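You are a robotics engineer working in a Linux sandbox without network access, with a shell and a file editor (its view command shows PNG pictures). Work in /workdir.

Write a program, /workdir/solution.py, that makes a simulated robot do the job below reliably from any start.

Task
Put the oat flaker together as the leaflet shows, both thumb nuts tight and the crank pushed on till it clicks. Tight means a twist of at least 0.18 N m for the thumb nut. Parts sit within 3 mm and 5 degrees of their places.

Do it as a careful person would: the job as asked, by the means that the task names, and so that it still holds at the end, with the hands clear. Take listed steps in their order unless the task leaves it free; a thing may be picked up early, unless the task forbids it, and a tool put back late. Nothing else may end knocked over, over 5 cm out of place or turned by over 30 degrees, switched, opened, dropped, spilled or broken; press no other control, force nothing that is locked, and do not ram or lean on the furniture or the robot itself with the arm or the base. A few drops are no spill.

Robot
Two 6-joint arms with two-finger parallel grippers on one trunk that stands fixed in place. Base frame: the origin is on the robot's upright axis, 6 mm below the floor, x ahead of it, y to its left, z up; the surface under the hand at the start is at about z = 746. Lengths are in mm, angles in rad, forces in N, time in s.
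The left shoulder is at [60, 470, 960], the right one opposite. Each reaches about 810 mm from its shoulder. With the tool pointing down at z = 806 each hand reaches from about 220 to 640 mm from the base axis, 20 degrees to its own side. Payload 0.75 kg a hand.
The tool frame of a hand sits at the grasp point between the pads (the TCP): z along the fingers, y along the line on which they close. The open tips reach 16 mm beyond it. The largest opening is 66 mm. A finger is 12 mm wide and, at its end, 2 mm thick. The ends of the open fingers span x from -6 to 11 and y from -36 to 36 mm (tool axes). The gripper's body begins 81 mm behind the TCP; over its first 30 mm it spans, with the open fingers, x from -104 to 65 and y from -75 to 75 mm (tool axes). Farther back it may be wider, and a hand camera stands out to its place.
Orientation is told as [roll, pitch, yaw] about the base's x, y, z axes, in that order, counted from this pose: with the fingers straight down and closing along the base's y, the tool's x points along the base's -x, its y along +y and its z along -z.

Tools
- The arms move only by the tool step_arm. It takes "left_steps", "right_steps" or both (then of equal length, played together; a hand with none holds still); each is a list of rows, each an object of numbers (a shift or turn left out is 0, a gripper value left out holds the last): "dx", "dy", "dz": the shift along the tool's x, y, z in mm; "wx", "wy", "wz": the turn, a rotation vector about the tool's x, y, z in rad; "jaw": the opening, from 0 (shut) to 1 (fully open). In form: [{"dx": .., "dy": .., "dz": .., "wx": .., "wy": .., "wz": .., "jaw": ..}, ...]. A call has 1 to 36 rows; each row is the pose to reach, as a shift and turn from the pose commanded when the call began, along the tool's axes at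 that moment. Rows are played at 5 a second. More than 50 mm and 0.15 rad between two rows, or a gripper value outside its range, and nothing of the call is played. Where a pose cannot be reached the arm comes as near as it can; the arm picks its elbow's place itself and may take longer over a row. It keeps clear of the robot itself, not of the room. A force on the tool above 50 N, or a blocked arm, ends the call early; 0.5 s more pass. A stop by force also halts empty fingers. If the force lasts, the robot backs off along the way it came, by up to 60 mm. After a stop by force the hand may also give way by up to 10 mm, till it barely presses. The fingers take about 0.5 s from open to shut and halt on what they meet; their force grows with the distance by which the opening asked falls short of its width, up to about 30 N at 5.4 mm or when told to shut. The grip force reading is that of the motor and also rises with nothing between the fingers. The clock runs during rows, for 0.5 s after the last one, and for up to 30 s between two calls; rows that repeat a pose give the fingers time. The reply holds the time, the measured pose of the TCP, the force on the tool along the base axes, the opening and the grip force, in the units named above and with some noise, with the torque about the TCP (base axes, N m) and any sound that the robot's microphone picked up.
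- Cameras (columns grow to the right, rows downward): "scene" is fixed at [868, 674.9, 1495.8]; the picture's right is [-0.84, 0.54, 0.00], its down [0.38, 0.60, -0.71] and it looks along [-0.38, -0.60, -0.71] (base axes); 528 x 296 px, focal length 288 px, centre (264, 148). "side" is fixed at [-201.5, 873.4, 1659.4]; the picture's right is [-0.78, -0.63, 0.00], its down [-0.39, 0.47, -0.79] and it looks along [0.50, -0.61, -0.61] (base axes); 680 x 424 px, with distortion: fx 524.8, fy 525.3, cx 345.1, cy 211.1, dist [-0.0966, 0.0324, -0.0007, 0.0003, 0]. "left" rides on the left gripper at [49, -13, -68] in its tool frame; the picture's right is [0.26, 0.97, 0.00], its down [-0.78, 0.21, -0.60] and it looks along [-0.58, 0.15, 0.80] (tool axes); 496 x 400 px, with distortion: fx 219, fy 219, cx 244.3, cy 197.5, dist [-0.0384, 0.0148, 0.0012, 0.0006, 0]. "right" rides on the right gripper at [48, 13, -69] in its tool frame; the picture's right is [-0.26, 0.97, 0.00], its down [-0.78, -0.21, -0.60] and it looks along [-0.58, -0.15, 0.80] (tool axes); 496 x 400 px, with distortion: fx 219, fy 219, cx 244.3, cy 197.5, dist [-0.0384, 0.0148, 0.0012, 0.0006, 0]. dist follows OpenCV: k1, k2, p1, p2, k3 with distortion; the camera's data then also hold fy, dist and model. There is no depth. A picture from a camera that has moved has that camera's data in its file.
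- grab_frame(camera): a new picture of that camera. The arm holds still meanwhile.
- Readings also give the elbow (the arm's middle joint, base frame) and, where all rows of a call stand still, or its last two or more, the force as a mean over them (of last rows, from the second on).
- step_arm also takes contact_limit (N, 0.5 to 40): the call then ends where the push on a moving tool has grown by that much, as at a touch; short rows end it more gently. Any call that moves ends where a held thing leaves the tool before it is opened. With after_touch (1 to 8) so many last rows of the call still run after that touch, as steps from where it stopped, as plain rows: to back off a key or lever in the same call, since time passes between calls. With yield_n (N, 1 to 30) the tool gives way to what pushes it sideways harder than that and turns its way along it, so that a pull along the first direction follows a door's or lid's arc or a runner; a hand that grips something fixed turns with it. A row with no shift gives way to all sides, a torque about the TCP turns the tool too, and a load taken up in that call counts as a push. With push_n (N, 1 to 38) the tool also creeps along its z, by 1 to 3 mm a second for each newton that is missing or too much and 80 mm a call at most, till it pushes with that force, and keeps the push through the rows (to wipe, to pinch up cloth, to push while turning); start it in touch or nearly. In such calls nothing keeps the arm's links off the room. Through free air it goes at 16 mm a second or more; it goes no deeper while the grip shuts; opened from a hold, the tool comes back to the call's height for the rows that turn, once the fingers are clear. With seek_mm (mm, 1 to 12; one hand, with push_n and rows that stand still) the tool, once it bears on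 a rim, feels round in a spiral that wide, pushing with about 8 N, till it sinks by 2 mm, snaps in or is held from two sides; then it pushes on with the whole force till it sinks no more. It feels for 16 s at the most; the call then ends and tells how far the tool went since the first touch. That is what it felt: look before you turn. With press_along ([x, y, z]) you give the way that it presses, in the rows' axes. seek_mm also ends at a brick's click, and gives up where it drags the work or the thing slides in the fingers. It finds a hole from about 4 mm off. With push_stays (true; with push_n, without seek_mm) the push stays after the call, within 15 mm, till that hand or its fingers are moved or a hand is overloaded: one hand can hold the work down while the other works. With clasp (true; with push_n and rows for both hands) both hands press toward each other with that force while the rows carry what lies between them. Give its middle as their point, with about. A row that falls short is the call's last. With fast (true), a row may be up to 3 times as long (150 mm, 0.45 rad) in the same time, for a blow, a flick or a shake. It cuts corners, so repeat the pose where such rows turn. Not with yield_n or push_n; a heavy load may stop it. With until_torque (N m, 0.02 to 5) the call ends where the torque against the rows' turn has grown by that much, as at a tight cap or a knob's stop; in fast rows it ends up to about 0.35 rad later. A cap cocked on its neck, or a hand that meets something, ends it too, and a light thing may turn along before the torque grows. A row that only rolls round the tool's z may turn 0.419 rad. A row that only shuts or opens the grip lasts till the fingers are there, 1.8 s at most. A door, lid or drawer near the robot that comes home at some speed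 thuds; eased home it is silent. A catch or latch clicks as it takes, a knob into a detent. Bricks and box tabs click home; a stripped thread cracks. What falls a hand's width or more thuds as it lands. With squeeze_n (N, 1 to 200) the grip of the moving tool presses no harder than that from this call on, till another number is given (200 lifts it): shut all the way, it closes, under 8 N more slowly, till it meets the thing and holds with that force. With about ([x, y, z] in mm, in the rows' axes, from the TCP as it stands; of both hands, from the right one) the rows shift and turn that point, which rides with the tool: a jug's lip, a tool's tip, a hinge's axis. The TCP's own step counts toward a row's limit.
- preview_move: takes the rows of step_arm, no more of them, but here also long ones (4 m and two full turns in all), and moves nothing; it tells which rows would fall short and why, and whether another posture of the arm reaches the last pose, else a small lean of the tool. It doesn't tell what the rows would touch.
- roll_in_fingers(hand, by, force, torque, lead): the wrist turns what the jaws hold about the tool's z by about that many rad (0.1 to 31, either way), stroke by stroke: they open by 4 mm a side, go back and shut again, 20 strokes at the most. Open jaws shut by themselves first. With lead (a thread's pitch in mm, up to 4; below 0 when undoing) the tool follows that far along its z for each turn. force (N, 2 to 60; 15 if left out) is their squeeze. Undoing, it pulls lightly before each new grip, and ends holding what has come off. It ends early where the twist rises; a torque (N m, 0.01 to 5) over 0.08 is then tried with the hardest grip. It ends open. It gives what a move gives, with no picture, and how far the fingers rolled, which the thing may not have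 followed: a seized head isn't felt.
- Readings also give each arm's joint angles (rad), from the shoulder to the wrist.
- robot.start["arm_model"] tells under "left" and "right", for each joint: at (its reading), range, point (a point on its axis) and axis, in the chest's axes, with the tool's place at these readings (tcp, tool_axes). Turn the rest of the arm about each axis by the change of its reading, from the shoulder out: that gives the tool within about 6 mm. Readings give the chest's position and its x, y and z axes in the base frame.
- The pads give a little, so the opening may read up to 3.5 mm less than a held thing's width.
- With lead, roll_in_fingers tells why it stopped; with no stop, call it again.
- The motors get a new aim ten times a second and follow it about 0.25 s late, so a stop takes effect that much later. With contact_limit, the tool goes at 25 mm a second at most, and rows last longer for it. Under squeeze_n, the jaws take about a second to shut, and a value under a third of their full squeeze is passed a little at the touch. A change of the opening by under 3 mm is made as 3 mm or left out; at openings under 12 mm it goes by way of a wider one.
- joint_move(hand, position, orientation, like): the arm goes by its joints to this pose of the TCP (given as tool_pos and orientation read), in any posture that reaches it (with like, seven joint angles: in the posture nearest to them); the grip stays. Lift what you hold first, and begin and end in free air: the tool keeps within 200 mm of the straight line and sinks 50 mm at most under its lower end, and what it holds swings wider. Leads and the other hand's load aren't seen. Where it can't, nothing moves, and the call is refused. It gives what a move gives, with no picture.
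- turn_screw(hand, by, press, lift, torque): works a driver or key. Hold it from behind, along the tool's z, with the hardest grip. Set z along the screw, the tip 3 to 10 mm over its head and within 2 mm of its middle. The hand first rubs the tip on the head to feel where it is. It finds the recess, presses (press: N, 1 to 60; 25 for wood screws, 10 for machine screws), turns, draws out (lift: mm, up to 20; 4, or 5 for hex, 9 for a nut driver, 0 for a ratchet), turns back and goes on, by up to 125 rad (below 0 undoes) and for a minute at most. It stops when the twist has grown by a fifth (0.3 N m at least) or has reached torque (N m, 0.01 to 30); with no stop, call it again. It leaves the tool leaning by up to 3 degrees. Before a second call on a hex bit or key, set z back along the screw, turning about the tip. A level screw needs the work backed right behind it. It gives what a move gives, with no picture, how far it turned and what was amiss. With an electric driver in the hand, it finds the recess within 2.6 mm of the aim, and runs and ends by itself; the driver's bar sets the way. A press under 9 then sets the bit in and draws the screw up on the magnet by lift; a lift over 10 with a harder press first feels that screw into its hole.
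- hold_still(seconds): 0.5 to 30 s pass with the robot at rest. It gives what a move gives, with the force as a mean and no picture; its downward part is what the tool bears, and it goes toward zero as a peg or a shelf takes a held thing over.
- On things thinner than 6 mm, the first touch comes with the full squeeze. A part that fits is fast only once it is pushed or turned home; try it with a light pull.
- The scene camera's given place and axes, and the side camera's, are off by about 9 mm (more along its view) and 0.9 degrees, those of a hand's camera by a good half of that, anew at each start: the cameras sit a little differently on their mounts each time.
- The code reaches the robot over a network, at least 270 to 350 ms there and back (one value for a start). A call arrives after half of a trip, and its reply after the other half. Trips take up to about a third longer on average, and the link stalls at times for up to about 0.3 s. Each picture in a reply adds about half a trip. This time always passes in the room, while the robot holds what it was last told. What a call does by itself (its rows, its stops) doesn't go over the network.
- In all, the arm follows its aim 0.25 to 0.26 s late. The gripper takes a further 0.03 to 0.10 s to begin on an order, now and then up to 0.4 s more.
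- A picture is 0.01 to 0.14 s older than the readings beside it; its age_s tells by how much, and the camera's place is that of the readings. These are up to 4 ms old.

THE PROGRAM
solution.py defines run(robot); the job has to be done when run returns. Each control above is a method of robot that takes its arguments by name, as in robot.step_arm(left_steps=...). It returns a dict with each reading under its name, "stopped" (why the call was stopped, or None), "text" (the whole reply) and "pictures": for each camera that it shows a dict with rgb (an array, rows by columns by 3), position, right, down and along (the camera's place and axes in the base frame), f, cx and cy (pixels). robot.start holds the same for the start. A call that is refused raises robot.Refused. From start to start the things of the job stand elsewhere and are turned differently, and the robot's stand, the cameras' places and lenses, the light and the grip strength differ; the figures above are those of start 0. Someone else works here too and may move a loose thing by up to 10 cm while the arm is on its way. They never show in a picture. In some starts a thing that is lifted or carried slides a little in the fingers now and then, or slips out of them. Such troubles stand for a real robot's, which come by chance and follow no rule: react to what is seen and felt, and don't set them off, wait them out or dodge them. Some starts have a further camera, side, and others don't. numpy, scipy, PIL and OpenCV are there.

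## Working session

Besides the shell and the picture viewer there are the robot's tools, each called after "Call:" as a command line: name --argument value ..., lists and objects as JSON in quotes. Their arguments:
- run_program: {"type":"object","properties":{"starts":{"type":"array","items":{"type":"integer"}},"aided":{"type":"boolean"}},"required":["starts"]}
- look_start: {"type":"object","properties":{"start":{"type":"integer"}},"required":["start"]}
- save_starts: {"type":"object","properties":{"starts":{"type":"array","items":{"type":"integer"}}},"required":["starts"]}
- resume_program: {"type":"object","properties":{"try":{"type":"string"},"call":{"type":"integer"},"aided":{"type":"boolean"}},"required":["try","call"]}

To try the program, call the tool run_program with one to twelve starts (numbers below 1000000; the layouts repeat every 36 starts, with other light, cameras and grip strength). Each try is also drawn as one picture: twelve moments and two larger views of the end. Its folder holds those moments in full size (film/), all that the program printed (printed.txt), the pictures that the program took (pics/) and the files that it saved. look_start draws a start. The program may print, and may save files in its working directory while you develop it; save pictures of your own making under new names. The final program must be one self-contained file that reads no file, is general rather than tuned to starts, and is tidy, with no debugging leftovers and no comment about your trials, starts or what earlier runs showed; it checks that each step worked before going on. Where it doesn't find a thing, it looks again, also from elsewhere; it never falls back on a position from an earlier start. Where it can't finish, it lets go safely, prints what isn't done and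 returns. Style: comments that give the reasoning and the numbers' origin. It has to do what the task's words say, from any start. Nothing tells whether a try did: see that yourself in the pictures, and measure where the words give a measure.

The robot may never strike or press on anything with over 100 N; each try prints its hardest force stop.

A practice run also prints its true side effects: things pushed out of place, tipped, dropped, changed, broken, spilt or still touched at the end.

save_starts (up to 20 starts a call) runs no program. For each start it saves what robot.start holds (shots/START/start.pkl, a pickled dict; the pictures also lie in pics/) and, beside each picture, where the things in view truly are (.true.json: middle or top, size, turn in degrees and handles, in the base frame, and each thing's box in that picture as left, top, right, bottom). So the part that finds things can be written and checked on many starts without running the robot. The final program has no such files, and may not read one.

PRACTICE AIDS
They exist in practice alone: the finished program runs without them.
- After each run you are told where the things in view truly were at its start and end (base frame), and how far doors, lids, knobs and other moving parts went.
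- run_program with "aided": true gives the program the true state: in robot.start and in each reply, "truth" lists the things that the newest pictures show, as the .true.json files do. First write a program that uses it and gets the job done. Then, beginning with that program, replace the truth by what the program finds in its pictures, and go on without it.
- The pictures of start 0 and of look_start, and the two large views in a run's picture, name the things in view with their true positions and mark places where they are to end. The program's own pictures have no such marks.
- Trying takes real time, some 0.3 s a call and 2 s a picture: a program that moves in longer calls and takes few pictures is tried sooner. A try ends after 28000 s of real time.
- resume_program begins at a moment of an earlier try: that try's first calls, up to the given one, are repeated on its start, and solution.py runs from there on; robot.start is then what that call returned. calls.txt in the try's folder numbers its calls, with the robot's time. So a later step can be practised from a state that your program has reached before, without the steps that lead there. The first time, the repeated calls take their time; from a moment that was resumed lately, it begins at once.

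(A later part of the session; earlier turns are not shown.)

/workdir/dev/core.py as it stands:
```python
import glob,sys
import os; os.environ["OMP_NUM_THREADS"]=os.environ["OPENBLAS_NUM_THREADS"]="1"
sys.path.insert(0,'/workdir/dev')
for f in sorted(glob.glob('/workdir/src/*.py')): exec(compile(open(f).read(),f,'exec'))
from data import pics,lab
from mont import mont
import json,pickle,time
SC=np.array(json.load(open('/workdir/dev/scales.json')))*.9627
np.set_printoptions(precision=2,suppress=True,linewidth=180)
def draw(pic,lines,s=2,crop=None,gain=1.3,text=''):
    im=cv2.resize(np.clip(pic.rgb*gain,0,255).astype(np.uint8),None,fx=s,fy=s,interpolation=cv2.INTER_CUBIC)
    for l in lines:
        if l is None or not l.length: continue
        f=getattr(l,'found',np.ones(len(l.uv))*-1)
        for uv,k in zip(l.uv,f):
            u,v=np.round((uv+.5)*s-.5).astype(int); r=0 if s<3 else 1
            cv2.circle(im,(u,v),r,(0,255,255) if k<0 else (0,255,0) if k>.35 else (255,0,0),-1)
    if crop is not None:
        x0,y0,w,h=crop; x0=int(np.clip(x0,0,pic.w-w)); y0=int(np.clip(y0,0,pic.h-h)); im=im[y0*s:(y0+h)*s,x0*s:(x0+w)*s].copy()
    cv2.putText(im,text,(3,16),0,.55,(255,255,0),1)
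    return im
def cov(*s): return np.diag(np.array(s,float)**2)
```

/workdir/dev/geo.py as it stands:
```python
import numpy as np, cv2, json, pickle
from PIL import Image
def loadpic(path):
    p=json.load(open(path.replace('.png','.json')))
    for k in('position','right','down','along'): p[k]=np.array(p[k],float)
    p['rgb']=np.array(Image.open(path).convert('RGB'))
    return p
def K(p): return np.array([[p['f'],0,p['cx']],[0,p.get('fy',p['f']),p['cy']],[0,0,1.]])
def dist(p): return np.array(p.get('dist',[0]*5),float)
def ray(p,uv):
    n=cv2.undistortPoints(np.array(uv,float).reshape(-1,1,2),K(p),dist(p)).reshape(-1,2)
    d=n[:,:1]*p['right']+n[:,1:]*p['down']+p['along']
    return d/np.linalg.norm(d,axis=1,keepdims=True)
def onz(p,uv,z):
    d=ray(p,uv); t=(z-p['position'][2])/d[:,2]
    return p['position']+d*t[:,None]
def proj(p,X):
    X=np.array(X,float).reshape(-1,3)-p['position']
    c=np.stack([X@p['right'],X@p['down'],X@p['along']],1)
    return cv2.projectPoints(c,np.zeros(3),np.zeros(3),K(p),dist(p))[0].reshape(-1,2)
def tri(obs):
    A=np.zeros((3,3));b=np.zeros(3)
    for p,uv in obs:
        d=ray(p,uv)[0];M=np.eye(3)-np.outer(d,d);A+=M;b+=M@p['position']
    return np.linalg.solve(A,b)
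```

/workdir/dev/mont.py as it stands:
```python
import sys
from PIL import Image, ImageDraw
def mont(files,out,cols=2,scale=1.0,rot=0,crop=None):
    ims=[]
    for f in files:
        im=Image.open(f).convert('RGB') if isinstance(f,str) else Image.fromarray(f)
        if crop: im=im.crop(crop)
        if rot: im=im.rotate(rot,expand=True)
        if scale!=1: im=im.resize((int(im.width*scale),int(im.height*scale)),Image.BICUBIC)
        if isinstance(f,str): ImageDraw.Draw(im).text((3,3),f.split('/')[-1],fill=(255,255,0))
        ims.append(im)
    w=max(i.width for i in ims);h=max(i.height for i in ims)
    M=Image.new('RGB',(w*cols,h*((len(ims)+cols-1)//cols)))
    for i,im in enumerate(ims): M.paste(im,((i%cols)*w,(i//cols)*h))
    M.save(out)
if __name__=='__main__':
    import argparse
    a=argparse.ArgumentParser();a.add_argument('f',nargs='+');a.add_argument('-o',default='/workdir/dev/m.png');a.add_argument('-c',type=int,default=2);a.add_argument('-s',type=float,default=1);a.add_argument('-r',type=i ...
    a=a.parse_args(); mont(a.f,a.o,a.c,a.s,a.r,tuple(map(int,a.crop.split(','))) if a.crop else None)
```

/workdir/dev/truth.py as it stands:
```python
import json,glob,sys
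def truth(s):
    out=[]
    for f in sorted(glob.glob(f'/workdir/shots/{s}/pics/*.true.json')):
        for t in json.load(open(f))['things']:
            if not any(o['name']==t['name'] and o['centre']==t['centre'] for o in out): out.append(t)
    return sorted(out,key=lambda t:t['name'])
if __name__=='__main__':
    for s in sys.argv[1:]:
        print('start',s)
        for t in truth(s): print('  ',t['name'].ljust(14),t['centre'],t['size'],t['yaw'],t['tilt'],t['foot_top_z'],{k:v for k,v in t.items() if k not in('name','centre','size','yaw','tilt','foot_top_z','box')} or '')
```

```bash
cd /workdir && cat src/c_picture.py src/g_search.py
```

```text
# ---------------------------------------------------------------- matching shapes to pictures

class Picture:
    """A camera picture with its lens and its colour gradients."""

    BINS = 8

    def __init__(self, data):
        self.rgb = data["rgb"]
        self.h, self.w = self.rgb.shape[:2]
        self.f = np.array([data["f"], data.get("fy", data["f"])], float)
        self.c = np.array([data["cx"], data["cy"]], float)
        self.dist = np.array(data.get("dist", [0] * 5), float)
        u, _, vt = np.linalg.svd(np.array([data["right"], data["down"], data["along"]], float).T)
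        self.told = pose(data["position"], u @ vt)
        # brightness, red against blue and green against both; hue counts more, as shade leaves it alone
        mix = np.array([[1 / 3, 1 / 3, 1 / 3], [.8, 0, -.8], [-.8, 1.6, -.8]], np.float32)
        layers = cv2.GaussianBlur(self.rgb.astype(np.float32), (0, 0), .7) @ mix.T
        layers[..., 1:] = cv2.GaussianBlur(np.ascontiguousarray(layers[..., 1:]), (0, 0), .7)
        # contrast is taken against the brightness nearby, so that a shadowed edge counts as a lit one does
        near = cv2.GaussianBlur(layers[..., 0], (0, 0), 5)[..., None] + 25
        self.gx = cv2.Sobel(layers, cv2.CV_32F, 1, 0) / 8 / near
        self.gy = cv2.Sobel(layers, cv2.CV_32F, 0, 1) / 8 / near
        self.maps = {}

    def project(self, p):
        x, y = (p[..., i] / np.maximum(p[..., 2], 1) for i in (0, 1))
        r2 = np.minimum(x * x + y * y, 4)
        k1, k2, p1, p2, k3 = self.dist
        s = 1 + r2 * (k1 + r2 * (k2 + r2 * k3))
        return self.c + self.f * np.stack([x * s + 2 * p1 * x * y + p2 * (r2 + 2 * x * x),
                                           y * s + 2 * p2 * x * y + p1 * (r2 + 2 * y * y)], -1)

    def rays(self, uv):
        K = np.array([[self.f[0], 0, self.c[0]], [0, self.f[1], self.c[1]], [0, 0, 1]])
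        xy = cv2.undistortPoints(np.array(uv, float).reshape(-1, 1, 2), K, self.dist).reshape(-1, 2)
        return np.c_[xy, np.ones(len(xy))]

    def inside(self, uv, margin=3):
        u, v = uv[..., 0], uv[..., 1]
        return (u > margin) & (v > margin) & (u < self.w - 1 - margin) & (v < self.h - 1 - margin)

    @staticmethod
    def read(layer, uv):
        uv = uv.astype(np.float32)
        return cv2.remap(layer, uv[..., 0], uv[..., 1], cv2.INTER_LINEAR, borderMode=cv2.BORDER_REPLICATE)

    @staticmethod
    def clarity(across, along):
        """0 to 1 from squared gradients; wood grain gives about 0.02 a pixel, a real edge 0.05 and more."""
        e = np.maximum(across - 2 * along, 0)
        return e / (e + .035 ** 2)

    def nearness(self, reach):
        """For each edge direction: how clear an edge lies within about that many pixels."""
        if reach not in self.maps:
            xx, xy, yy = ((a * b).sum(2) for a, b in ((self.gx, self.gx), (self.gx, self.gy), (self.gy, self.gy)))
            disc = cv2.getStructuringElement(cv2.MORPH_ELLIPSE, (2 * (reach // 2) + 1,) * 2)
            layers = []
            for a in np.arange(self.BINS) * math.pi / self.BINS:
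                c, s = math.cos(a), math.sin(a)
                across = c * c * xx + 2 * c * s * xy + s * s * yy
                m = cv2.dilate(self.clarity(across, xx + yy - across), disc)
                # print and other clutter has edges everywhere, and so proves little
                layers.append(cv2.GaussianBlur(m, (0, 0), reach / 2) - .6 * cv2.blur(m, (6 * reach + 9,) * 2))
            self.maps[reach] = np.array(layers, np.float16)
        return self.maps[reach]

    def peaks(self, uv, normal, dark, reach):
        """The three clearest edges across each sample: their offsets in pixels and their clarity."""
        steps = np.arange(-reach - .5, reach + .6, .5)
        at = uv[:, None] + steps[:, None] * normal[:, None]
        gx, gy = self.read(self.gx, at), self.read(self.gy, at)
        nx, ny = normal[:, :1, None], normal[:, 1:, None]
        g = gx * nx + gy * ny
        e = (g * g).sum(2)
        clear = self.clarity(e, ((gx * ny - gy * nx) ** 2).sum(2))
        clear *= np.where(dark[:, None] * g[..., 0] < 0, .15, 1)
        e = np.sqrt(e)
        a, b, c = e[:, :-2], e[:, 1:-1], e[:, 2:]
        # of two clear edges side by side the stronger one is the better guess
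        clear = clear[:, 1:-1] * ((b >= a) & (b > c)) * np.sqrt(b / (e.max(1, keepdims=True) + 1e-9))
        offset = steps[1:-1] + .25 * (a - c) / np.minimum(a - 2 * b + c, -1e-9)
        best = np.argsort(-clear, axis=1)[:, :3]
        return np.take_along_axis(offset, best, 1), np.take_along_axis(clear, best, 1)


class Outline:
    """The edges of a shape that a picture should show, and how they move with its pose and size.

    The seven unknowns are a nudge of the shape in the camera's frame and a change of its size.
    `covers` lists (shape, pose in the camera's frame, size, margin) of what may stand in front.
    """

    def __init__(self, pic, shape, T, size, covers=(), most=260):
        eye = inv(T)[:3, 3] / size
        p, run, weight, lighter = shape.seen_from(eye)
        q = carry(T, p * size)
        uv = pic.project(q)
        tangent = pic.project(carry(T, (p + run / 2) * size)) - pic.project(carry(T, (p - run / 2) * size))
        weight = weight * np.linalg.norm(tangent, axis=1)
        self.whole = weight.sum()
        keep = np.flatnonzero((q[:, 2] > 15) & pic.inside(uv))
        # pieces are thinned evenly along the edges, to one in about 2.5 pixels at the most
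        total = np.cumsum(weight[keep])
        step = max(2.5, weight[keep].sum() / (1.5 * most))
        marks = np.floor(total / step)
        count = np.diff(marks, prepend=0)
        keep, count = keep[count > 0], count[count > 0]
        free = ~shape.hides(eye, p[keep])
        self.whole -= step * count[~free].sum()
        for other, U, other_size, margin in covers:
            back = inv(U)
            free[free] = ~other.hides(back[:3, 3] / other_size, carry(back, q[keep[free]]) / other_size, margin)
        keep = keep[free]
        self.pic, self.size = pic, size
        self.local, self.run, self.lighter = p[keep], run[keep], lighter[keep]
        self.weight = step * count[free]
        self.length = self.weight.sum()
        if len(keep):
            self.place(T, size)

    def place(self, T, size):
        pic, R = self.pic, T[:3, :3]
        arm = self.local @ R.T * size
        q = arm + T[:3, 3]
        self.uv = pic.project(q)
        D = np.stack([pic.project(q + .1 * a) - self.uv for a in (X, Y, Z)], 2) * 10
        tangent = unit(np.einsum("nij,nj->ni", D, self.run @ R.T))
        self.normal = np.c_[-tangent[:, 1], tangent[:, 0]]
        self.dark = np.sign((np.einsum("nij,nj->ni", D, self.lighter @ R.T) * self.normal).sum(1))
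        self.J2 = np.concatenate([D, np.cross(arm[:, None], D), np.einsum("nij,nj->ni", D, arm / size)[..., None]], 2)
        self.J = np.einsum("ni,nij->nj", self.normal, self.J2)

    def guesses(self, root, rng, most):
        """Likely offsets from the prior (in units of its square root), by a random search from coarse to fine."""
        pick = np.linspace(0, len(self.uv) - 1, min(len(self.uv), 110)).astype(int)
        uv, J, w = self.uv[pick], self.J2[pick] @ root, self.weight[pick] / self.weight[pick].sum()
        angle = np.arctan2(self.normal[pick, 1], self.normal[pick, 0])
        bins = np.round(angle / math.pi * Picture.BINS).astype(int) % Picture.BINS
        # the search runs along the directions in which the prior moves the outline most
        _, swing, axes = np.linalg.svd((J * np.sqrt(w)[:, None, None]).reshape(-1, 7), full_matrices=False)
        J = (J @ axes.T).reshape(-1, 7).astype(np.float32)

        def score(z, reach):
            at = np.rint(uv + (z.astype(np.float32) @ J.T).reshape(len(z), -1, 2)).astype(int)
            value = self.pic.nearness(reach)[bins, np.clip(at[..., 1], 0, self.pic.h - 1),
                                             np.clip(at[..., 0], 0, self.pic.w - 1)]
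            return (value * self.pic.inside(at, 1)) @ w - .004 * (z * z).sum(1)

        def leaders(z, value, n, apart):
            order, found = z[np.argsort(-value)], []
            while len(order) and len(found) < n:
                found.append(order[0])
                order = order[np.linalg.norm((order - order[0]) * swing, axis=1) > apart]
            return np.array(found)

        reach = 6 if swing[0] > 7 else 3
        count = int(np.clip(12 * np.prod(np.maximum(2.5 * swing / reach, 1)), 200, 5000))
        z = rng.normal(size=(count, 7)) * np.clip(swing / reach, 0, 1.25)
        z = leaders(z, score(z, reach), 3 * most, reach)
        for reach, stride in [(6, 4), (6, 3), (3, 2.5), (3, 1.5), (3, 1)][0 if reach == 6 else 2:]:
            trial = z[:, None] + rng.normal(size=(len(z), 50, 7)) * np.minimum(.6 * stride / swing, .5)
            trial[:, 0] = z
            value = score(trial.reshape(-1, 7), reach).reshape(len(z), -1)
            z = trial[np.arange(len(z)), value.argmax(1)]
        return leaders(z, value.max(1), most, 2.5) @ axes


class Match:
    """The pose and size of a shape that best explain a picture's edges, given a prior with covariance P.

    `share` is the part of the expected edge length that was found; `all_round` is the like, but
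    low unless edges of all directions were.  `seen` is the part that nothing hides.  `info` and
    `pull` are the picture's own say (inverse covariance and gradient) at the pose found.
    """

    NOISE = 1.6  # px, as if each pixel of edge were that far off: neighbours err together, by about 0.3 px

    def __init__(self, pic, shape, T, size, P, covers=(), tries=4):
        self.share = self.all_round = self.length = self.seen = self.surprise = 0.0
        self.merit, self.T, self.size = -np.inf, T, size
        line = Outline(pic, shape, T, size, covers)
        if line.length < 25:
            return
        values, vectors = np.linalg.eigh(P)
        root = vectors * np.sqrt(np.maximum(values, 1e-14))
        starts = [np.zeros(7)]
        if np.sqrt(((line.J @ root) ** 2).sum(1).mean()) > 1.5:
            starts += list(line.guesses(root, np.random.default_rng(0), tries))
        for z in starts:
            if np.abs(line.J @ root @ z).max() > 8:
                own = Outline(pic, shape, nudge(T, root @ z), size + root[6] @ z, covers)
            else:
                own = line
            if own.length >= 25:
                z, merit = self.settle(own, T, size, root, z, ((4, 2.0), (3, 1.2), (2, .8)))[:2]
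                merit = merit * min(1, own.length / line.length) * min(line.length, 400) / 6 - z @ z / 2
                if merit > self.merit:
                    self.merit, best = merit, z
        if self.merit > -np.inf:
            line = Outline(pic, shape, nudge(T, root @ best), size + root[6] @ best, covers, most=500)
            if line.length >= 25:
                z, self.share, self.info, self.pull = self.settle(line, T, size, root, best, ((2, .9), (2, .7)))
                self.T, self.size, self.surprise = nudge(T, root @ z), size + root[6] @ z, math.sqrt(z @ z)
                self.line, self.length, self.seen = line, line.length, line.length / max(line.whole, 1)
                found, expected = (np.linalg.det(line.normal.T * w * line.weight @ line.normal) for w in (line.found, 1))
                self.all_round = math.sqrt(max(found, 0) / (expected + 1e-9))

    def settle(self, line, T, size, root, z, rounds):
        """Weighted least squares, in which each sample leans toward the edges near it."""
        for reach, sigma in rounds:
            line.place(nudge(T, root @ z), size + root[6] @ z)
            offset, clear = line.pic.peaks(line.uv, line.normal, line.dark, reach)
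            A, start = line.J @ root, z
            for _ in range(4):
                miss = offset - (A @ (z - start))[:, None]
                like = clear * np.exp(-.5 * (miss / sigma) ** 2)
                w = like / (like.sum(1, keepdims=True) + .15) * (line.weight / self.NOISE ** 2)[:, None]
                wsum, wmiss = w.sum(1), (w * miss).sum(1)
                step = np.linalg.solve(A.T * wsum @ A + np.eye(7), A.T @ wmiss - z)
                z = z + step
        line.found = like.max(1)
        line.miss = (w * offset).sum(1) / (wsum + 1e-9)
        line.trust = wsum
        return z, line.found @ line.weight / line.length, line.J.T * wsum @ line.J, line.J.T @ (wmiss - wsum * (A @ step))
# ---------------------------------------------------------------- finding things anywhere

# A part's colour, the least share of its outline's inside that shows it, and the share of its
# edges that a picture usually shows (the polished rollers mirror what they lie on).
LOOKS = {"base": ("warm", .6, .7), "side": ("warm", .6, .62), "plate": ("warm", .6, .85), "block": ("pale", .5, .6),
         "clamp": ("dark", .4, .75), "nut": ("warm", .5, .75), "cup": ("blue", .05, .57), "brush": ("warm", .2, .6),
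         "lid": ("warm", .6, .6), "hopper": ("grey", .4, .66), "long roller": ("grey", .6, .45),
         "short roller": ("grey", .6, .45), "crank": ("warm", .3, .62), "left tray": ("green", .3, .75),
         "right tray": ("green", .3, .75)}


def colours(pic):
    """How well each pixel fits each colour, from 0 to 1; the table's grey sets the white balance."""
    logs = np.log(cv2.GaussianBlur(pic.rgb.astype(np.float32), (0, 0), 1) + 8)
    red, blue, light = logs[..., 0] - logs[..., 1], logs[..., 2] - logs[..., 1], logs.mean(2)
    table = (np.abs(red) < .15) & (np.abs(blue) < .25) & (light > np.percentile(light, 55))
    if table.sum() > 500:
        red, blue = red - np.median(red[table]), blue - np.median(blue[table])
        light = light - np.median(light[table])

    def over(value, limit, width=.1):
        return np.clip((value - limit) / width + .5, 0, 1).astype(np.float32)

    found = {"warm": over(red - blue, .36, .15) * over(red, .0), "blue": over(blue - red, .3, .15) * over(blue, .05),
             "green": over(-red - blue, .2, .1) * over(-red, .09) * over(-blue, .0)}
    grey = np.clip(1 - sum(found.values()), 0, 1)
    return dict(found, grey=grey, pale=grey * over(light, -.8, .4), dark=grey * over(-light, .6, .4))


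class View:
    """A picture with the place of its camera, in which things can be sought later."""

    def __init__(self, belief, hand, pic):
        self.belief, self.pic, self.colour = belief, pic, colours(pic)
        self.camera = belief.camera(hand)
        self.back, self.leads = inv(self.camera), {}
        self.robot = belief.covers(hand, [body for body in belief.bodies if not body.hand])

    def covers(self, but=()):
        return self.robot + [(b.shape, self.back @ b.T, self.belief.size, 1.0) for b in self.belief.bodies
                             if not b.hand and b not in but and "tray" not in b.kind]

    def shows(self, points, covers):
        """Which of these points, in the camera's frame, are in the picture with nothing in front."""
        free = self.pic.inside(self.pic.project(points)) & (points[:, 2] > 20)
        for shape, T, size, margin in covers:
            back = inv(T)
            free[free] = ~shape.hides(back[:3, 3] / size, carry(back, points[free]) / size, margin - 1)
        return free

    def lookup(self, layer, points, *first):
        uv = np.rint(self.pic.project(points)).astype(int)
        inside = self.pic.inside(uv, 1) & (points[..., 2] > 20)
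        return layer[(*first, uv[..., 1] * inside, uv[..., 0] * inside)] * inside

    def unexplained(self):
        """1 where neither the robot nor a known thing is in the picture."""
        grid = np.mgrid[4:self.pic.h - 4:4, 4:self.pic.w - 4:4]
        free = self.shows(self.pic.rays(np.c_[grid[1].ravel(), grid[0].ravel()]) * 900, self.covers())
        return cv2.resize(free.reshape(grid[0].shape).astype(np.float32), (self.pic.w, self.pic.h))

    def guesses(self, kind, rest, spots, yaws, free):
        """Rough poses with their scores: `rest` turned by one of the yaws and set on one of the spots."""
        shape, size, (colour, least, _) = SHAPES[kind], self.belief.size, LOOKS[kind]
        paint, found = self.colour[colour] * free, []
        # a first sieve: about the spot there is the colour, table or tray, and edges of all directions
        middles = carry(self.back, spots + carry(rest, shape.middle * size))
        width = 1 + int(2 * shape.radius * self.pic.f[0] / max(self.camera[2, 3] - spots[0, 2], 100))
        edges = np.array([cv2.dilate(layer * free, np.ones((width, width))) for layer in self.pic.nearness(4)[::2]])
        ground = cv2.blur(self.colour["pale"] + self.colour["green"], (width + 20, width + 20))
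        likely = cv2.blur(paint, (width, width)) * (edges.min(0) > .15) * (ground > .2)
        spots = spots[self.lookup(likely, middles) > least / 12]
        # which edges show changes little within a tile
        tiles = np.unique(spots[:, :2] // max(100, shape.radius), axis=0, return_inverse=True)[1].ravel()
        for tile, yaw in itertools.product(np.unique(tiles), yaws):
            here = spots[tiles == tile]
            T = self.back @ level(here.mean(0), yaw) @ rest
            shifts = ((here - here.mean(0)) @ self.back[:3, :3].T)[:, None].astype(np.float32)
            inside = self.lookup(paint, shifts + carry(T, shape.filling[:24] * size).astype(np.float32)).mean(1)
            here, shifts, inside = (a[inside > .6 * least] for a in (here, shifts, inside))
            if len(here):
                eye = inv(T)[:3, 3] / size
                p, run, weight, _ = shape.seen_from(eye)
                total = np.cumsum(weight * np.linalg.norm(np.cross(run, unit(p - eye)), axis=1))
                pick = np.searchsorted(total, (np.arange(48) + .5) / 48 * total[-1])
                pick = pick[~shape.hides(eye, p[pick])]
                q = shifts + carry(T, p[pick] * size).astype(np.float32)
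                tangent = self.pic.project(q + (run[pick] @ T[:3, :3].T).astype(np.float32)) - self.pic.project(q)
                bins = np.rint(np.arctan2(tangent[..., 0], -tangent[..., 1]) / math.pi * Picture.BINS).astype(int)
                edges = self.lookup(self.pic.nearness(6 if shape.radius > 100 else 4), q, bins % Picture.BINS)
                # a long thing's ends count as much as its flanks, which any straight edge would match
                t = unit(tangent[len(here) // 2])
                edges = edges @ (t @ np.linalg.inv(t.T @ t + np.eye(2)) * t).sum(1) / 2
                score = edges + .4 * np.minimum(inside / min(1, 1.7 * least), 1)
                found += [(score[i], level(here[i], yaw) @ rest) for i in np.argsort(-score)[:4] if score[i] > .4]
        return found

    def match(self, shape, T, P, but=(), tries=2):
        """Matches a shape that is near T, P being the covariance of that pose."""
        R, prior = both(self.back[:3, :3]), np.eye(7) * self.belief.doubt("size")[0] ** 2
        prior[:6, :6] = R @ P @ R.T
        return Match(self.pic, shape, self.back @ T, self.belief.size, prior, self.covers(but), tries)

    def paint(self, kind, match, but=()):
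        """The share of a match's inside that has the part's colour, of what nothing hides."""
        points = carry(match.T, SHAPES[kind].filling * match.size)
        points = points[self.shows(points, self.covers(but))]
        return self.lookup(self.colour[LOOKS[kind][0]], points).mean() if len(points) else 0.0

    def streaks(self, T, y):
        """How clearly something runs along a roller's axis at y: only the long shaft reaches beyond 70 mm."""
        middle = carry(self.back @ T, np.array([[0, y - 4, 0], [0, y, 0], [0, y + 4, 0]]) * self.belief.size)
        if not self.shows(middle, self.covers()).all():
            return []
        uv = self.pic.project(middle)
        normal = np.tile(unit(uv[2] - uv[0])[::-1] * [1, -1], (3, 1))
        return self.pic.peaks(uv, normal, np.zeros(3), SHAFT * self.pic.f[0] / middle[1, 2])[1][:, :2].mean(1)


def distinct(shape, scored, most):
    """The best poses that differ in more than a symmetry of the shape."""
    kept, clouds = [], []
    for _, T in sorted(scored, key=lambda s: -s[0]):
        cloud = carry(T, shape.filling)
        if all(np.linalg.norm(cloud[:30, None] - other, axis=2).min(1).mean() > 2.5 + shape.radius / 12
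               for other in clouds):
            kept.append(T)
            clouds.append(cloud)
            if len(kept) == most:
                break
    return kept


class Sighting:
    """A thing's pose as several views have it together, and how well they bear it out.

    A look-alike in one picture, such as a nut for the brush seen from above, fails in the others.
    """

    CAMERA = np.diag(np.array([1.2, 1.2, 1.2, .004, .004, .004]) ** 2)  # what the arm's play leaves open

    def __init__(self, kind, T, spread, views, but=()):
        self.kind, shape, P, tally = kind, SHAPES[kind], np.diag(np.square(spread)), [np.zeros(3)]
        for view in views:
            match = view.match(shape, T, P + self.CAMERA, but)
            if match.seen > .2:
                # a view counts by how much of the thing it shows
                tally.append(min(match.seen, 1) ** 2 * np.array([1, match.all_round, view.paint(kind, match, but)]))
                if match.share > .6 * LOOKS[kind][2]:
                    R = both(view.camera[:3, :3])
                    info = R @ match.info[:6, :6] @ R.T
                    info = np.linalg.solve(np.eye(6) + info @ self.CAMERA, info)
                    P = np.linalg.solve(np.eye(6) + P @ info, P)
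                    T = nudge(T, P @ info @ gap(view.camera @ match.T, T))
        self.T, self.weight = T, np.sum(tally, 0)[0]
        self.share, self.paint = np.sum(tally, 0)[1:] / max(self.weight, 1e-6)
        # little seen is little proof
        self.merit = (self.share / LOOKS[kind][2] - .17 / max(self.weight, .1)) * (self.paint > LOOKS[kind][1])
        if "roller" in kind:
            ends = [np.mean([b for view in views for b in view.streaks(T, y)] or [np.nan]) for y in (-81, 81)]
            if ends[1] > .5 or (ends[0] < .5 if kind == "long roller" else ends[0] > .5):
                self.merit = 0


def spots_about(centre, half, step):
    grid = np.mgrid[-half[0]:half[0] + 1:step, -half[1]:half[1] + 1:step].reshape(2, -1).T
    return carry(centre, np.c_[grid, np.zeros(len(grid))])
```

```bash
cd /workdir; ls dev runs; cat dev/lg.sh dev/ed.py; ls runs/022_start7 runs/022_start7/cp
```

```text
dev:
G.json
bases.py
bundle.py
cal.pkl
cmp.py
core.py
data.py
dry.py
ed.py
ex1.py
ex2.py
ex3.py
ex4.py
ex5.py
fake.py
fitparts.py
geo.py
hooks.py
lg.sh
lib0.py
lib1.py
m.png
m1.png
m2.png
m_scene.png
m_side.png
mk.sh
models0.py
models1.py
mont.py
old_g_search.py
old_j_scout.py
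one.py
prep_011_start1.pkl
prep_011_start10.pkl
prep_011_start14.pkl
prep_011_start2.pkl
prep_011_start3.pkl
prep_011_start4.pkl
prep_011_start5.pkl
prep_011_start7.pkl
prep_011_start8.pkl
prep_011_start9.pkl
scales.json
sh.py
t1.py
t10.py
t11.py
t12.py
t13.py
t14.py
t15.py
t16.py
t17.py
t18.py
t19.py
t2.py
t20.py
t21.py
t22.py
t23.py
t3.py
t4.py
t5.py
t6.py
t7.py
t8.py
t9.py
truth.py
v.py
x1.py
x2.py
x3.py
x4.py

runs:
002_start1
004_start0
005_start0
006_start0
006_start1
007_start18
007_start8
008_start18
009_start18
010_start0
010_start20
010_start32
010_start6
011_start1
011_start10
011_start14
011_start2
011_start3
011_start4
011_start5
011_start7
011_start8
011_start9
012_start7
012_start8
013_start2
013_start7
013_start8
014_start7
015_start7
016_start7
017_start7
018_start7
019_start7
020_start7
021_start7
022_start7
#!/bin/bash
# lg.sh RUN...: one line for each step
for r in "$@"; do echo "== $r"; grep "ENTRY\|SEAT\|VERIFY\|TROUBLE\|FORGET\|TEXT\|NOLINE\|NOROUTE q" /workdir/runs/$r/log.txt | sed -E 's/^ *([0-9]+) +[0-9.]+ /\1 /; s/^[0-9]+ ENTRY [a-z ]* ([0-9]+) depth (.*) of .*/e\1:\2/; s/^[0-9]+ SEAT .* height /h/; s/ +/ /g; s/\[ /[/g' | awk '/^[eh]-?[0-9]/{printf "%s ",$0; next}{print}' | cut -c1-230; done
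def sub(f,a,b,n=1):
    f='/workdir/src/'+f if '/' not in f else f
    s=open(f).read(); assert s.count(a)>=1,(f,a); open(f,'w').write(s.replace(a,b,n))
def between(f,a,b,new):
    """replace from the start of a up to the start of b (None: the end)"""
    f='/workdir/src/'+f if '/' not in f else f
    s=open(f).read(); i=s.index(a); j=len(s) if b is None else s.index(b,i); open(f,'w').write(s[:i]+new+s[j:])
runs/022_start7:
calls.txt
cp
film
film.png
joints.txt
log.txt
pics
printed.txt
shots
solution.py

runs/022_start7/cp:
0509.pkl
0532.pkl
0599.pkl
```

```bash
cd /workdir && cat dev/x4.py; echo -----; grep -v "match\|PIC" runs/022_start7/log.txt | sed -n '/plan/,$p' | cut -c1-260 | head -90; cat dev/t23.py
```

```text
RESUME='/workdir/runs/015_start7/cp/0413.pkl'
def M(arm): return np.array(_S['last'][arm.hand+'_moment'])
def TR(name):
    for t in _S.get('truth') or []:
        if name in str(t.get('name','')) and t['centre'][2]>800: return t['yaw'],t['centre']
def resumed(job):
    guide,span,body=job.x; arm=guide.arm; other=job.arms[OTHER[arm.hand]]
    scout,fitter,B=job.scout,job.fitter,job.belief
    h=-1
    for n in range(2):
        arm.grip(33); other.look(); LOG('open',M(arm),TR('nut'))
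        arm.follow(arm.path_through([guide.tool(h,0,0,-t) for t in np.linspace(span*.7,0,16)])[1:],20,rest=1)
        arm.approach(guide.tool(h),1)
        LOG('back',M(arm))
        arm.grip(0); LOG('shut',M(arm))
        for a in ([2,4,6,9,12,16,20,25,30,40,50,60,80,105] if n==0 else [10,30,60,105]):
            arm.slide(guide.tool(h,0,0,-a*DEG),6,free=False,rest=1); other.look()
            LOG('turned',a,M(arm),TR('nut'),TR('plate'),arm.width,_S['last'][arm.hand+'_grasp_force'])
-----
 553 1543.9 plan 0.46 [[-0.38  0.   -0.92 11.39]
 [-0.92  0.    0.38 -7.59]
 [ 0.    1.    0.    0.  ]
 [ 0.    0.    0.    1.  ]]
 553 1543.9 TAKE crank right cost 1.0 tilt 22 w 21.1 spot None
 554 1550.2   move right v42 to [ 361.5 -410.5  819.6] err [ 1.6 -0.6  0.5] [-0.2  0.   0. ] w 31.2 F [1.9, 0.4, 4.3]
 555 1550.2   TRUTH crank [389.0, -418.0, 753.0] yaw 7.00 tilt 90 [742.0, 765.0]
 556 1553.5   move right v6 to [ 360.2 -402.6  787.4] err [ 1.2  0.3 -0.2] [ 0.  -0.3 -0. ] w 31.2 F [1.8, -1.6, 3.7]
 557 1553.5   TRUTH crank [389.0, -418.0, 753.0] yaw 7.00 tilt 90 [742.0, 765.0]
 558 1556.5   move right v6 to [ 358.9 -398.1  766.1] err [ 0.6  0.5 -0.3] [-0.  -0.1  0.1] w 31.2 F [1.5, -0.8, 3.9]
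 559 1558.2   grip right 0.0 -> 20.8
 560 1560.9   move right v7 to [ 357.7 -398.6  811.6] err [-1.2 -0.5  0.5] [-0.2 -0.1 -0. ] w 20.8 F [-1.0, -0.3, -5.9]
 561 1560.9   TRUTH crank [388.0, -419.0, 797.0] yaw 8.00 tilt 92 [784.0, 810.0]
 561 1560.9   load [-2.33  0.07 12.49] doubt [0.27 0.19 0.46 0.28 0.27 0.19]
 561 1560.9 [[  0.    -0.05  -1.   475.59]
 [  0.     1.    -0.05 -63.01]
 [  1.    -0.     0.   854.81]
 [  0.     0.     0.     1.  ]]
 562 1565.7   move right v28 to [477.7 -95.3 867.1] err [ 0.5 -0.8  1.4] [-0.1 -0.2  0. ] w 20.8 F [-11.4, -8.0, 0.0]
 563 1569.2   move left v42 to [ 362.    36.9 1006. ] err [-1.5  0.  -1.3] [ 0.2  0.1 -0.1] w 66.0 F [-4.6, 9.1, -0.9]
 564 1570.9   move right v6 to [476.5 -87.7 865.9] err [-0.3 -0.2  0.1] [-0.  -0.2 -0. ] w 20.8 F [-10.7, -8.5, -0.6]
 565 1570.9   TRUTH crank [505.0, -111.0, 853.0] yaw 3.00 tilt 90 [841.0, 864.0]
 566 1570.9   TRUTH crank [505.0, -111.0, 853.0] yaw 3.00 tilt 90 [841.0, 864.0]
 566 1570.9   load [-2.21  0.14 12.18] doubt [0.27 0.17 0.47 0.27 0.28 0.18]
 567 1570.9   TRUTH crank [505.0, -111.0, 853.0] yaw 3.00 tilt 90 [841.0, 864.0]
 567 1570.9 roller [-19.85  -3.83  95.01]
 568 1574.4   move right v6 to [477.6 -84.5 865.1] err [ 0.6 -1.1 -0.4] [ 0.1 -0.1 -0.2] w 20.8 F [-11.4, -9.7, -1.0]
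 569 1577.2   move right v2 to [480.4 -79.4 863.7] err [ 4.  -5.9 -1.7] [-0.4  0.  -0.3] w 20.8 F [-12.6, -13.2, 1.6]
 569 1577.2 pushed 0.76
 570 1577.2   TRUTH crank [509.0, -103.0, 851.0] yaw 3.00 tilt 89 [839.0, 863.0]
 571 1585.7 spiral 2.43
 572 1585.7   TRUTH crank [507.0, -101.0, 852.0] yaw 3.00 tilt 90 [840.0, 863.0]
 573 1588.9   move right v2 to [479.2 -77.2 865.5] err [ 3.2 -9.7  0.1] [-0.7  0.8 -0.3] w 20.8 F [-20.8, -20.7, 6.4]
 573 1588.9 pushed 2.98
 574 1590.8   move right v6 to [477.3 -87.2 866.8] err [0.1 0.3 1.3] [0.1 0.2 0.1] w 20.8 F [12.1, 9.8, -3.3]
 575 1590.8   TRUTH crank [507.0, -111.0, 853.0] yaw 4.00 tilt 90 [842.0, 865.0]
 576 1590.8   TRUTH crank [507.0, -111.0, 853.0] yaw 4.00 tilt 90 [842.0, 865.0]
 576 1590.8   load [-2.23  0.17 12.1 ] doubt [0.24 0.16 0.41 0.25 0.26 0.17]
 577 1590.8   TRUTH crank [507.0, -111.0, 853.0] yaw 4.00 tilt 90 [842.0, 865.0]
 577 1590.8 roller [-19.84  -3.81  95.04]
 578 1594.2   move right v6 to [478.3 -83.6 864.5] err [ 0.9 -0.1 -0.9] [ 0.  -0.1  0.2] w 20.8 F [-10.5, -8.4, -0.3]
 579 1595.5   move right v6 to [476.7 -83.9 866.3] err [-0.8 -0.5  0.9] [-0.3  0.1  0.4] w 20.8 F [10.3, 5.8, -3.6]
 580 1596.8   move right v6 to [475.6 -83.7 863.5] err [-1.8 -0.3 -1.9] [-0.   0.3 -0.1] w 20.8 F [11.7, 8.2, -0.8]
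 581 1599.5   move right v2 to [478.1 -77.5 865. ] err [ 1.3 -4.  -0.4] [-0.2  0.5 -0.2] w 20.8 F [-11.9, -11.3, 1.7]
 581 1599.5 pushed 2.86
 582 1599.5   TRUTH crank [507.0, -101.0, 852.0] yaw 3.00 tilt 89 [840.0, 864.0]
 583 1608.0 spiral 8.67
 584 1608.0   TRUTH crank [505.0, -95.0, 852.0] yaw 3.00 tilt 89 [841.0, 864.0]
 585 1610.8   move right v2 to [476.3 -66.5 865.8] err [-0.2  0.9  0.4] [-0.1 -0.   0.1] w 20.8 F [-12.1, -10.7, -0.4]
 585 1610.8 pushed 13.94
 586 1612.8   move right v2 to [476.7 -66.5 865.7] err [ 0.5 -3.1  0.3] [-0.4  0.4 -0.2] w 20.8 F [-11.2, -11.8, 1.2]
 586 1612.8 pushed 17 13.83
 587 1612.8   TRUTH crank [506.0, -90.0, 853.0] yaw 3.00 tilt 89 [841.0, 865.0]
 587 1612.8   load [-2.16  0.14 11.7 ] doubt [0.27 0.17 0.48 0.27 0.28 0.18]
 587 1612.8 seen 13.36
 587 1612.8 [('top plate', [481.0, 16.0, 881.0]), ('long roller', [464.0, 6.0, 853.0])]
 588 1615.8   move right v2 to [479.3 -65.9 865.8] err [ 3.2 -6.9  0.8] [-0.7  0.8 -0.9] w 20.8 F [-19.0, -19.6, 3.1]
 588 1615.8 pushed 21 13.81
 589 1615.8   TRUTH crank [507.0, -90.0, 852.0] yaw 3.00 tilt 89 [840.0, 865.0]
 589 1615.8   load [-2.15  0.22 11.7 ] doubt [0.27 0.17 0.49 0.28 0.28 0.18]
 589 1615.8 seen 13.72
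 589 1615.8 [('top plate', [482.0, 16.0, 881.0]), ('long roller', [465.0, 6.0, 853.0])]
 590 1619.2   move right v2 to [482.  -65.  865.2] err [  4.5 -10.4   0.2] [-0.8  0.6 -0.9] w 20.8 F [-16.5, -18.3, 4.9]
 590 1619.2 pushed 25 14.14
 591 1619.2   TRUTH crank [511.0, -88.0, 853.0] yaw 3.00 tilt 89 [840.0, 865.0]
 591 1619.2   load [-2.17  0.19 11.96] doubt [0.26 0.17 0.46 0.26 0.27 0.18]
 591 1619.2 seen 14.15
 591 1619.2 [('top plate', [483.0, 18.0, 881.0]), ('long roller', [467.0, 7.0, 853.0])]
 592 1623.0   move right v2 to [487.5 -62.4 866.1] err [  7.1 -12.6   0.8] [-0.8  0.5 -1.1] w 20.8 F [-19.1, -20.0, 4.1]
 592 1623.0 pushed 29 15.69
 593 1623.0   TRUTH crank [516.0, -85.0, 852.0] yaw 4.00 tilt 89 [840.0, 865.0]
 593 1623.0   load [-2.22  0.19 12.01] doubt [0.26 0.17 0.46 0.26 0.27 0.18]
 593 1623.0 seen 15.07
 593 1623.0 [('top plate', [486.0, 20.0, 881.0]), ('long roller', [470.0, 9.0, 853.0])]
 594 1626.2   move right v4 to [492.9 -59.  865.5] err [  9.1 -15.2   0.2] [-1.   0.4 -1. ] w 20.8 F [-19.9, -22.7, 3.2]
 594 1626.2 pushed 34 17.62
 595 1626.2   TRUTH crank [523.0, -81.0, 853.0] yaw 6.00 tilt 89 [840.0, 865.0]
 595 1626.2   load [-2.19  0.24 11.99] doubt [0.27 0.17 0.47 0.27 0.28 0.18]
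 595 1626.2 seen 17.72
 595 1626.2 [('top plate', [490.0, 23.0, 881.0]), ('long roller', [474.0, 12.0, 853.0])]
 596 1628.6   grip right 36.8 -> 36.2
 597 1631.9   move right v6 to [494.8 -67.1 920.7] err [0.7 0.1 2.1] [ 0.3 -0.3  0. ] w 36.8 F [0.1, 0.9, -4.9]
 598 1631.9   TRUTH crank [471.0, -139.0, 748.0] yaw 143.00 tilt 90 [737.0, 760.0]
 599 1631.9   TRUTH crank [471.0, -139.0, 748.0] yaw 143.00 tilt 90 [737.0, 760.0]
 599 1631.9 size 0.98
 599 1631.9 left zero [ 16.58  -7.23   2.   -39.68 -27.93  40.33] give [ 0.    0.31 -0.92 -0.02  0.32  0.  ] seat [ -0.62  -2.08  -1.06 -10.88   5.73  -2.55] learnt [-2. -2.  5.  0. -3.  1. -2. -1. -0. -1. -5. -5.]
 599 1631.9 right zero [  2.92  -8.29   1.4   -6.08 -39.87  29.67] give [ 0.    0.27  0.08  2.98 -0.49  0.  ] seat [  5.28   0.39  -3.98  -6.17 -12.2    4.23] learnt [ 0. -1. -1.  3.  1.  3.  1.  0.  0. -2. -2. -1.]
 599 1631.9 BODY base [493.5  19.1 820.7] yaw 7 tilt 0.1 
 599 1631.9 BODY right tray [ 470.9 -315.1  749.9] yaw 7 tilt 0.1 
 599 1631.9 BODY lid [493.6  19.6 969. ] yaw 142 tilt 0.6 fitted
from core import *
rows=[eval(l) for r in sys.argv[1:] for l in open('/workdir/runs/%s/joints.txt'%r)]
D=[];Tq=[];G=[]
for hand,aim,q,w,load in rows:
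    q=np.array(q); J=jacobian(hand,q); J[:3]/=1000
    D.append((q-np.array(aim))*1e3); Tq.append(J.T@np.array(w)); G.append(weight_torques(hand,q,0))
D,Tq,G=map(np.array,(D,Tq,G))
for j in range(6):
    A=np.c_[Tq[:,j],G[:,j],np.ones(len(D))]; c=np.linalg.lstsq(A,D[:,j],rcond=None)[0]; print(j,c,'res',np.std(D[:,j]-A@c).round(2),'range',Tq[:,j].min().round(2),Tq[:,j].max().round(2))
for d,t in list(zip(D,Tq))[-9:]: print(d,t)
```

View /workdir/runs/022_start7/film.png

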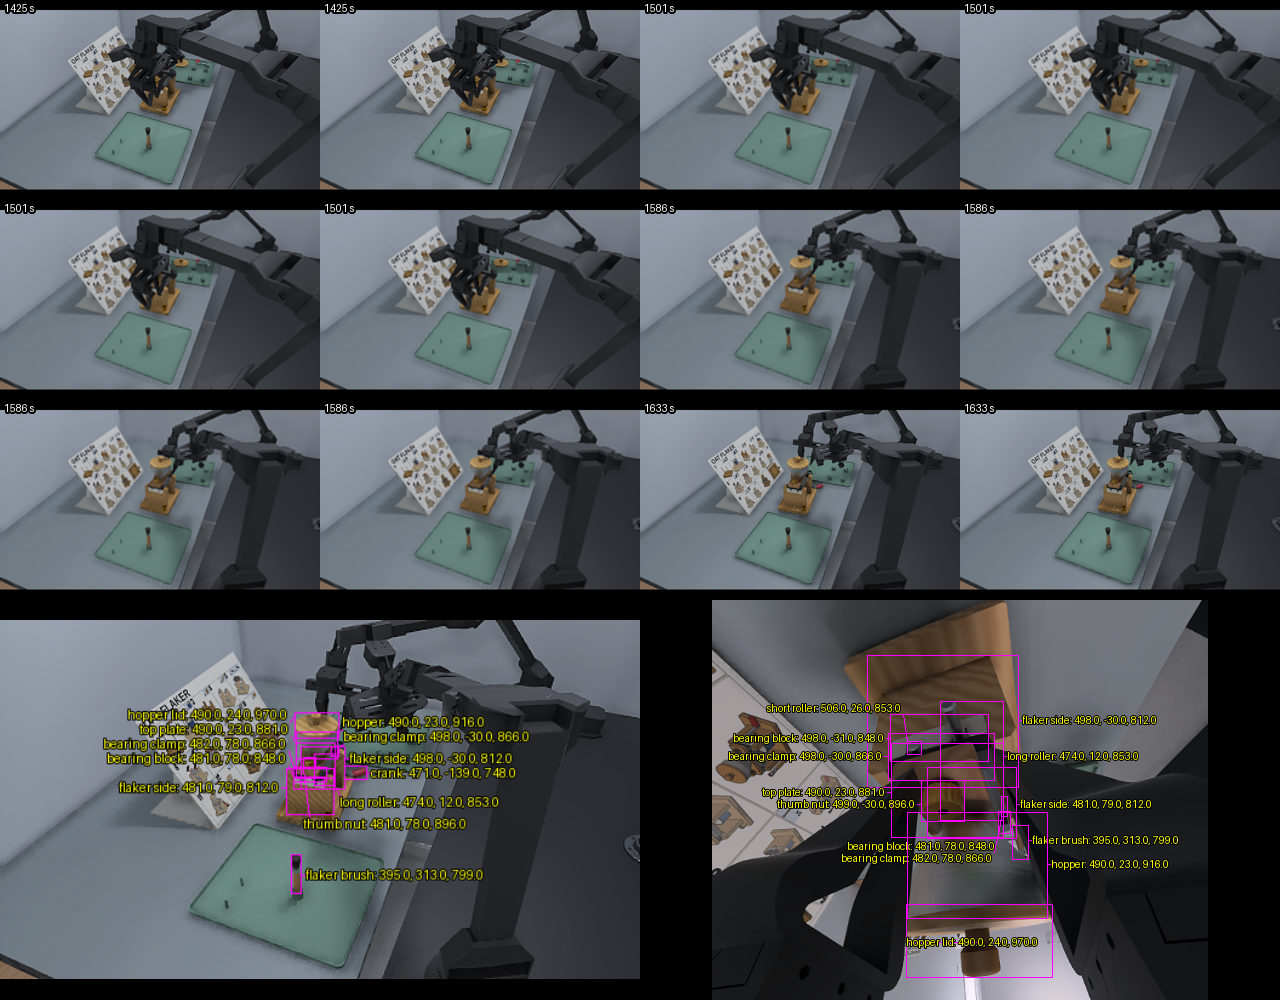

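```bash
cd /workdir && cat runs/022_start7/printed.txt | tail -5; tail -3 runs/022_start7/calls.txt | cut -c1-300; grep -h "blocked" runs/*/log.txt | cut -c1-330 | head -5; cd dev; cat bases.py | head -20; python bases.py | head -40
```

```text
597 1631.9 s step_arm
598 1632.3 s grab_frame
599 1632.9 s grab_frame
 503 1431.9 TEXT step_arm stopped in row 8 (right hand): the arm was blocked; the commanded pose is now the measured one
<run_path>.Stopped: the right arm stopped: stopped in row 8 (right hand): the arm was blocked; the commanded pose is now the measured one
import sys; sys.path.insert(0,'dev')
from geo import *
from mont import mont
from truth import truth
from scipy.optimize import least_squares
from scipy.spatial.transform import Rotation as Rot
ims=[]
for s in range(36):
    best=[]
    T=truth(s); z0=min(t['foot_top_z'][0] for t in T if t['name']=='flaker side')-5
    for cam in ('side','scene'):
        p=loadpic(f'shots/{s}/pics/000_{cam}.png'); tt=[t for t in json.load(open(f'shots/{s}/pics/000_{cam}.true.json'))['things'] if 'box' in t]
        X=np.array([t['centre'] for t in tt]); U=np.array([[(t['box'][0]+t['box'][2])/2,(t['box'][1]+t['box'][3])/2] for t in tt])
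        def mk(x):
            R=Rot.from_rotvec(x[3:]/1000).as_matrix(); q=dict(p); q['position']=p['position']+x[:3]
            for k in('right','down','along'): q[k]=R@p[k]
            return q
        x=least_squares(lambda x:np.r_[(proj(mk(x),X)-U).ravel(),x/10],np.zeros(6),loss='soft_l1').x
        q=mk(x)
        Xg,Yg=np.meshgrid(np.arange(700,250,-2.),np.arange(150,-300,-2.),indexing='ij')Traceback (most recent call last):
  File "/workdir/dev/bases.py", line 12, in <module>
    p=loadpic(f'shots/{s}/pics/000_{cam}.png'); tt=[t for t in json.load(open(f'shots/{s}/pics/000_{cam}.true.json'))['things'] if 'box' in t]
  File "/workdir/dev/geo.py", line 4, in loadpic
    p=json.load(open(path.replace('.png','.json')))
                ~~~~^^^^^^^^^^^^^^^^^^^^^^^^^^^^^^
FileNotFoundError: [Errno 2] No such file or directory: 'shots/0/pics/000_side.json'
```

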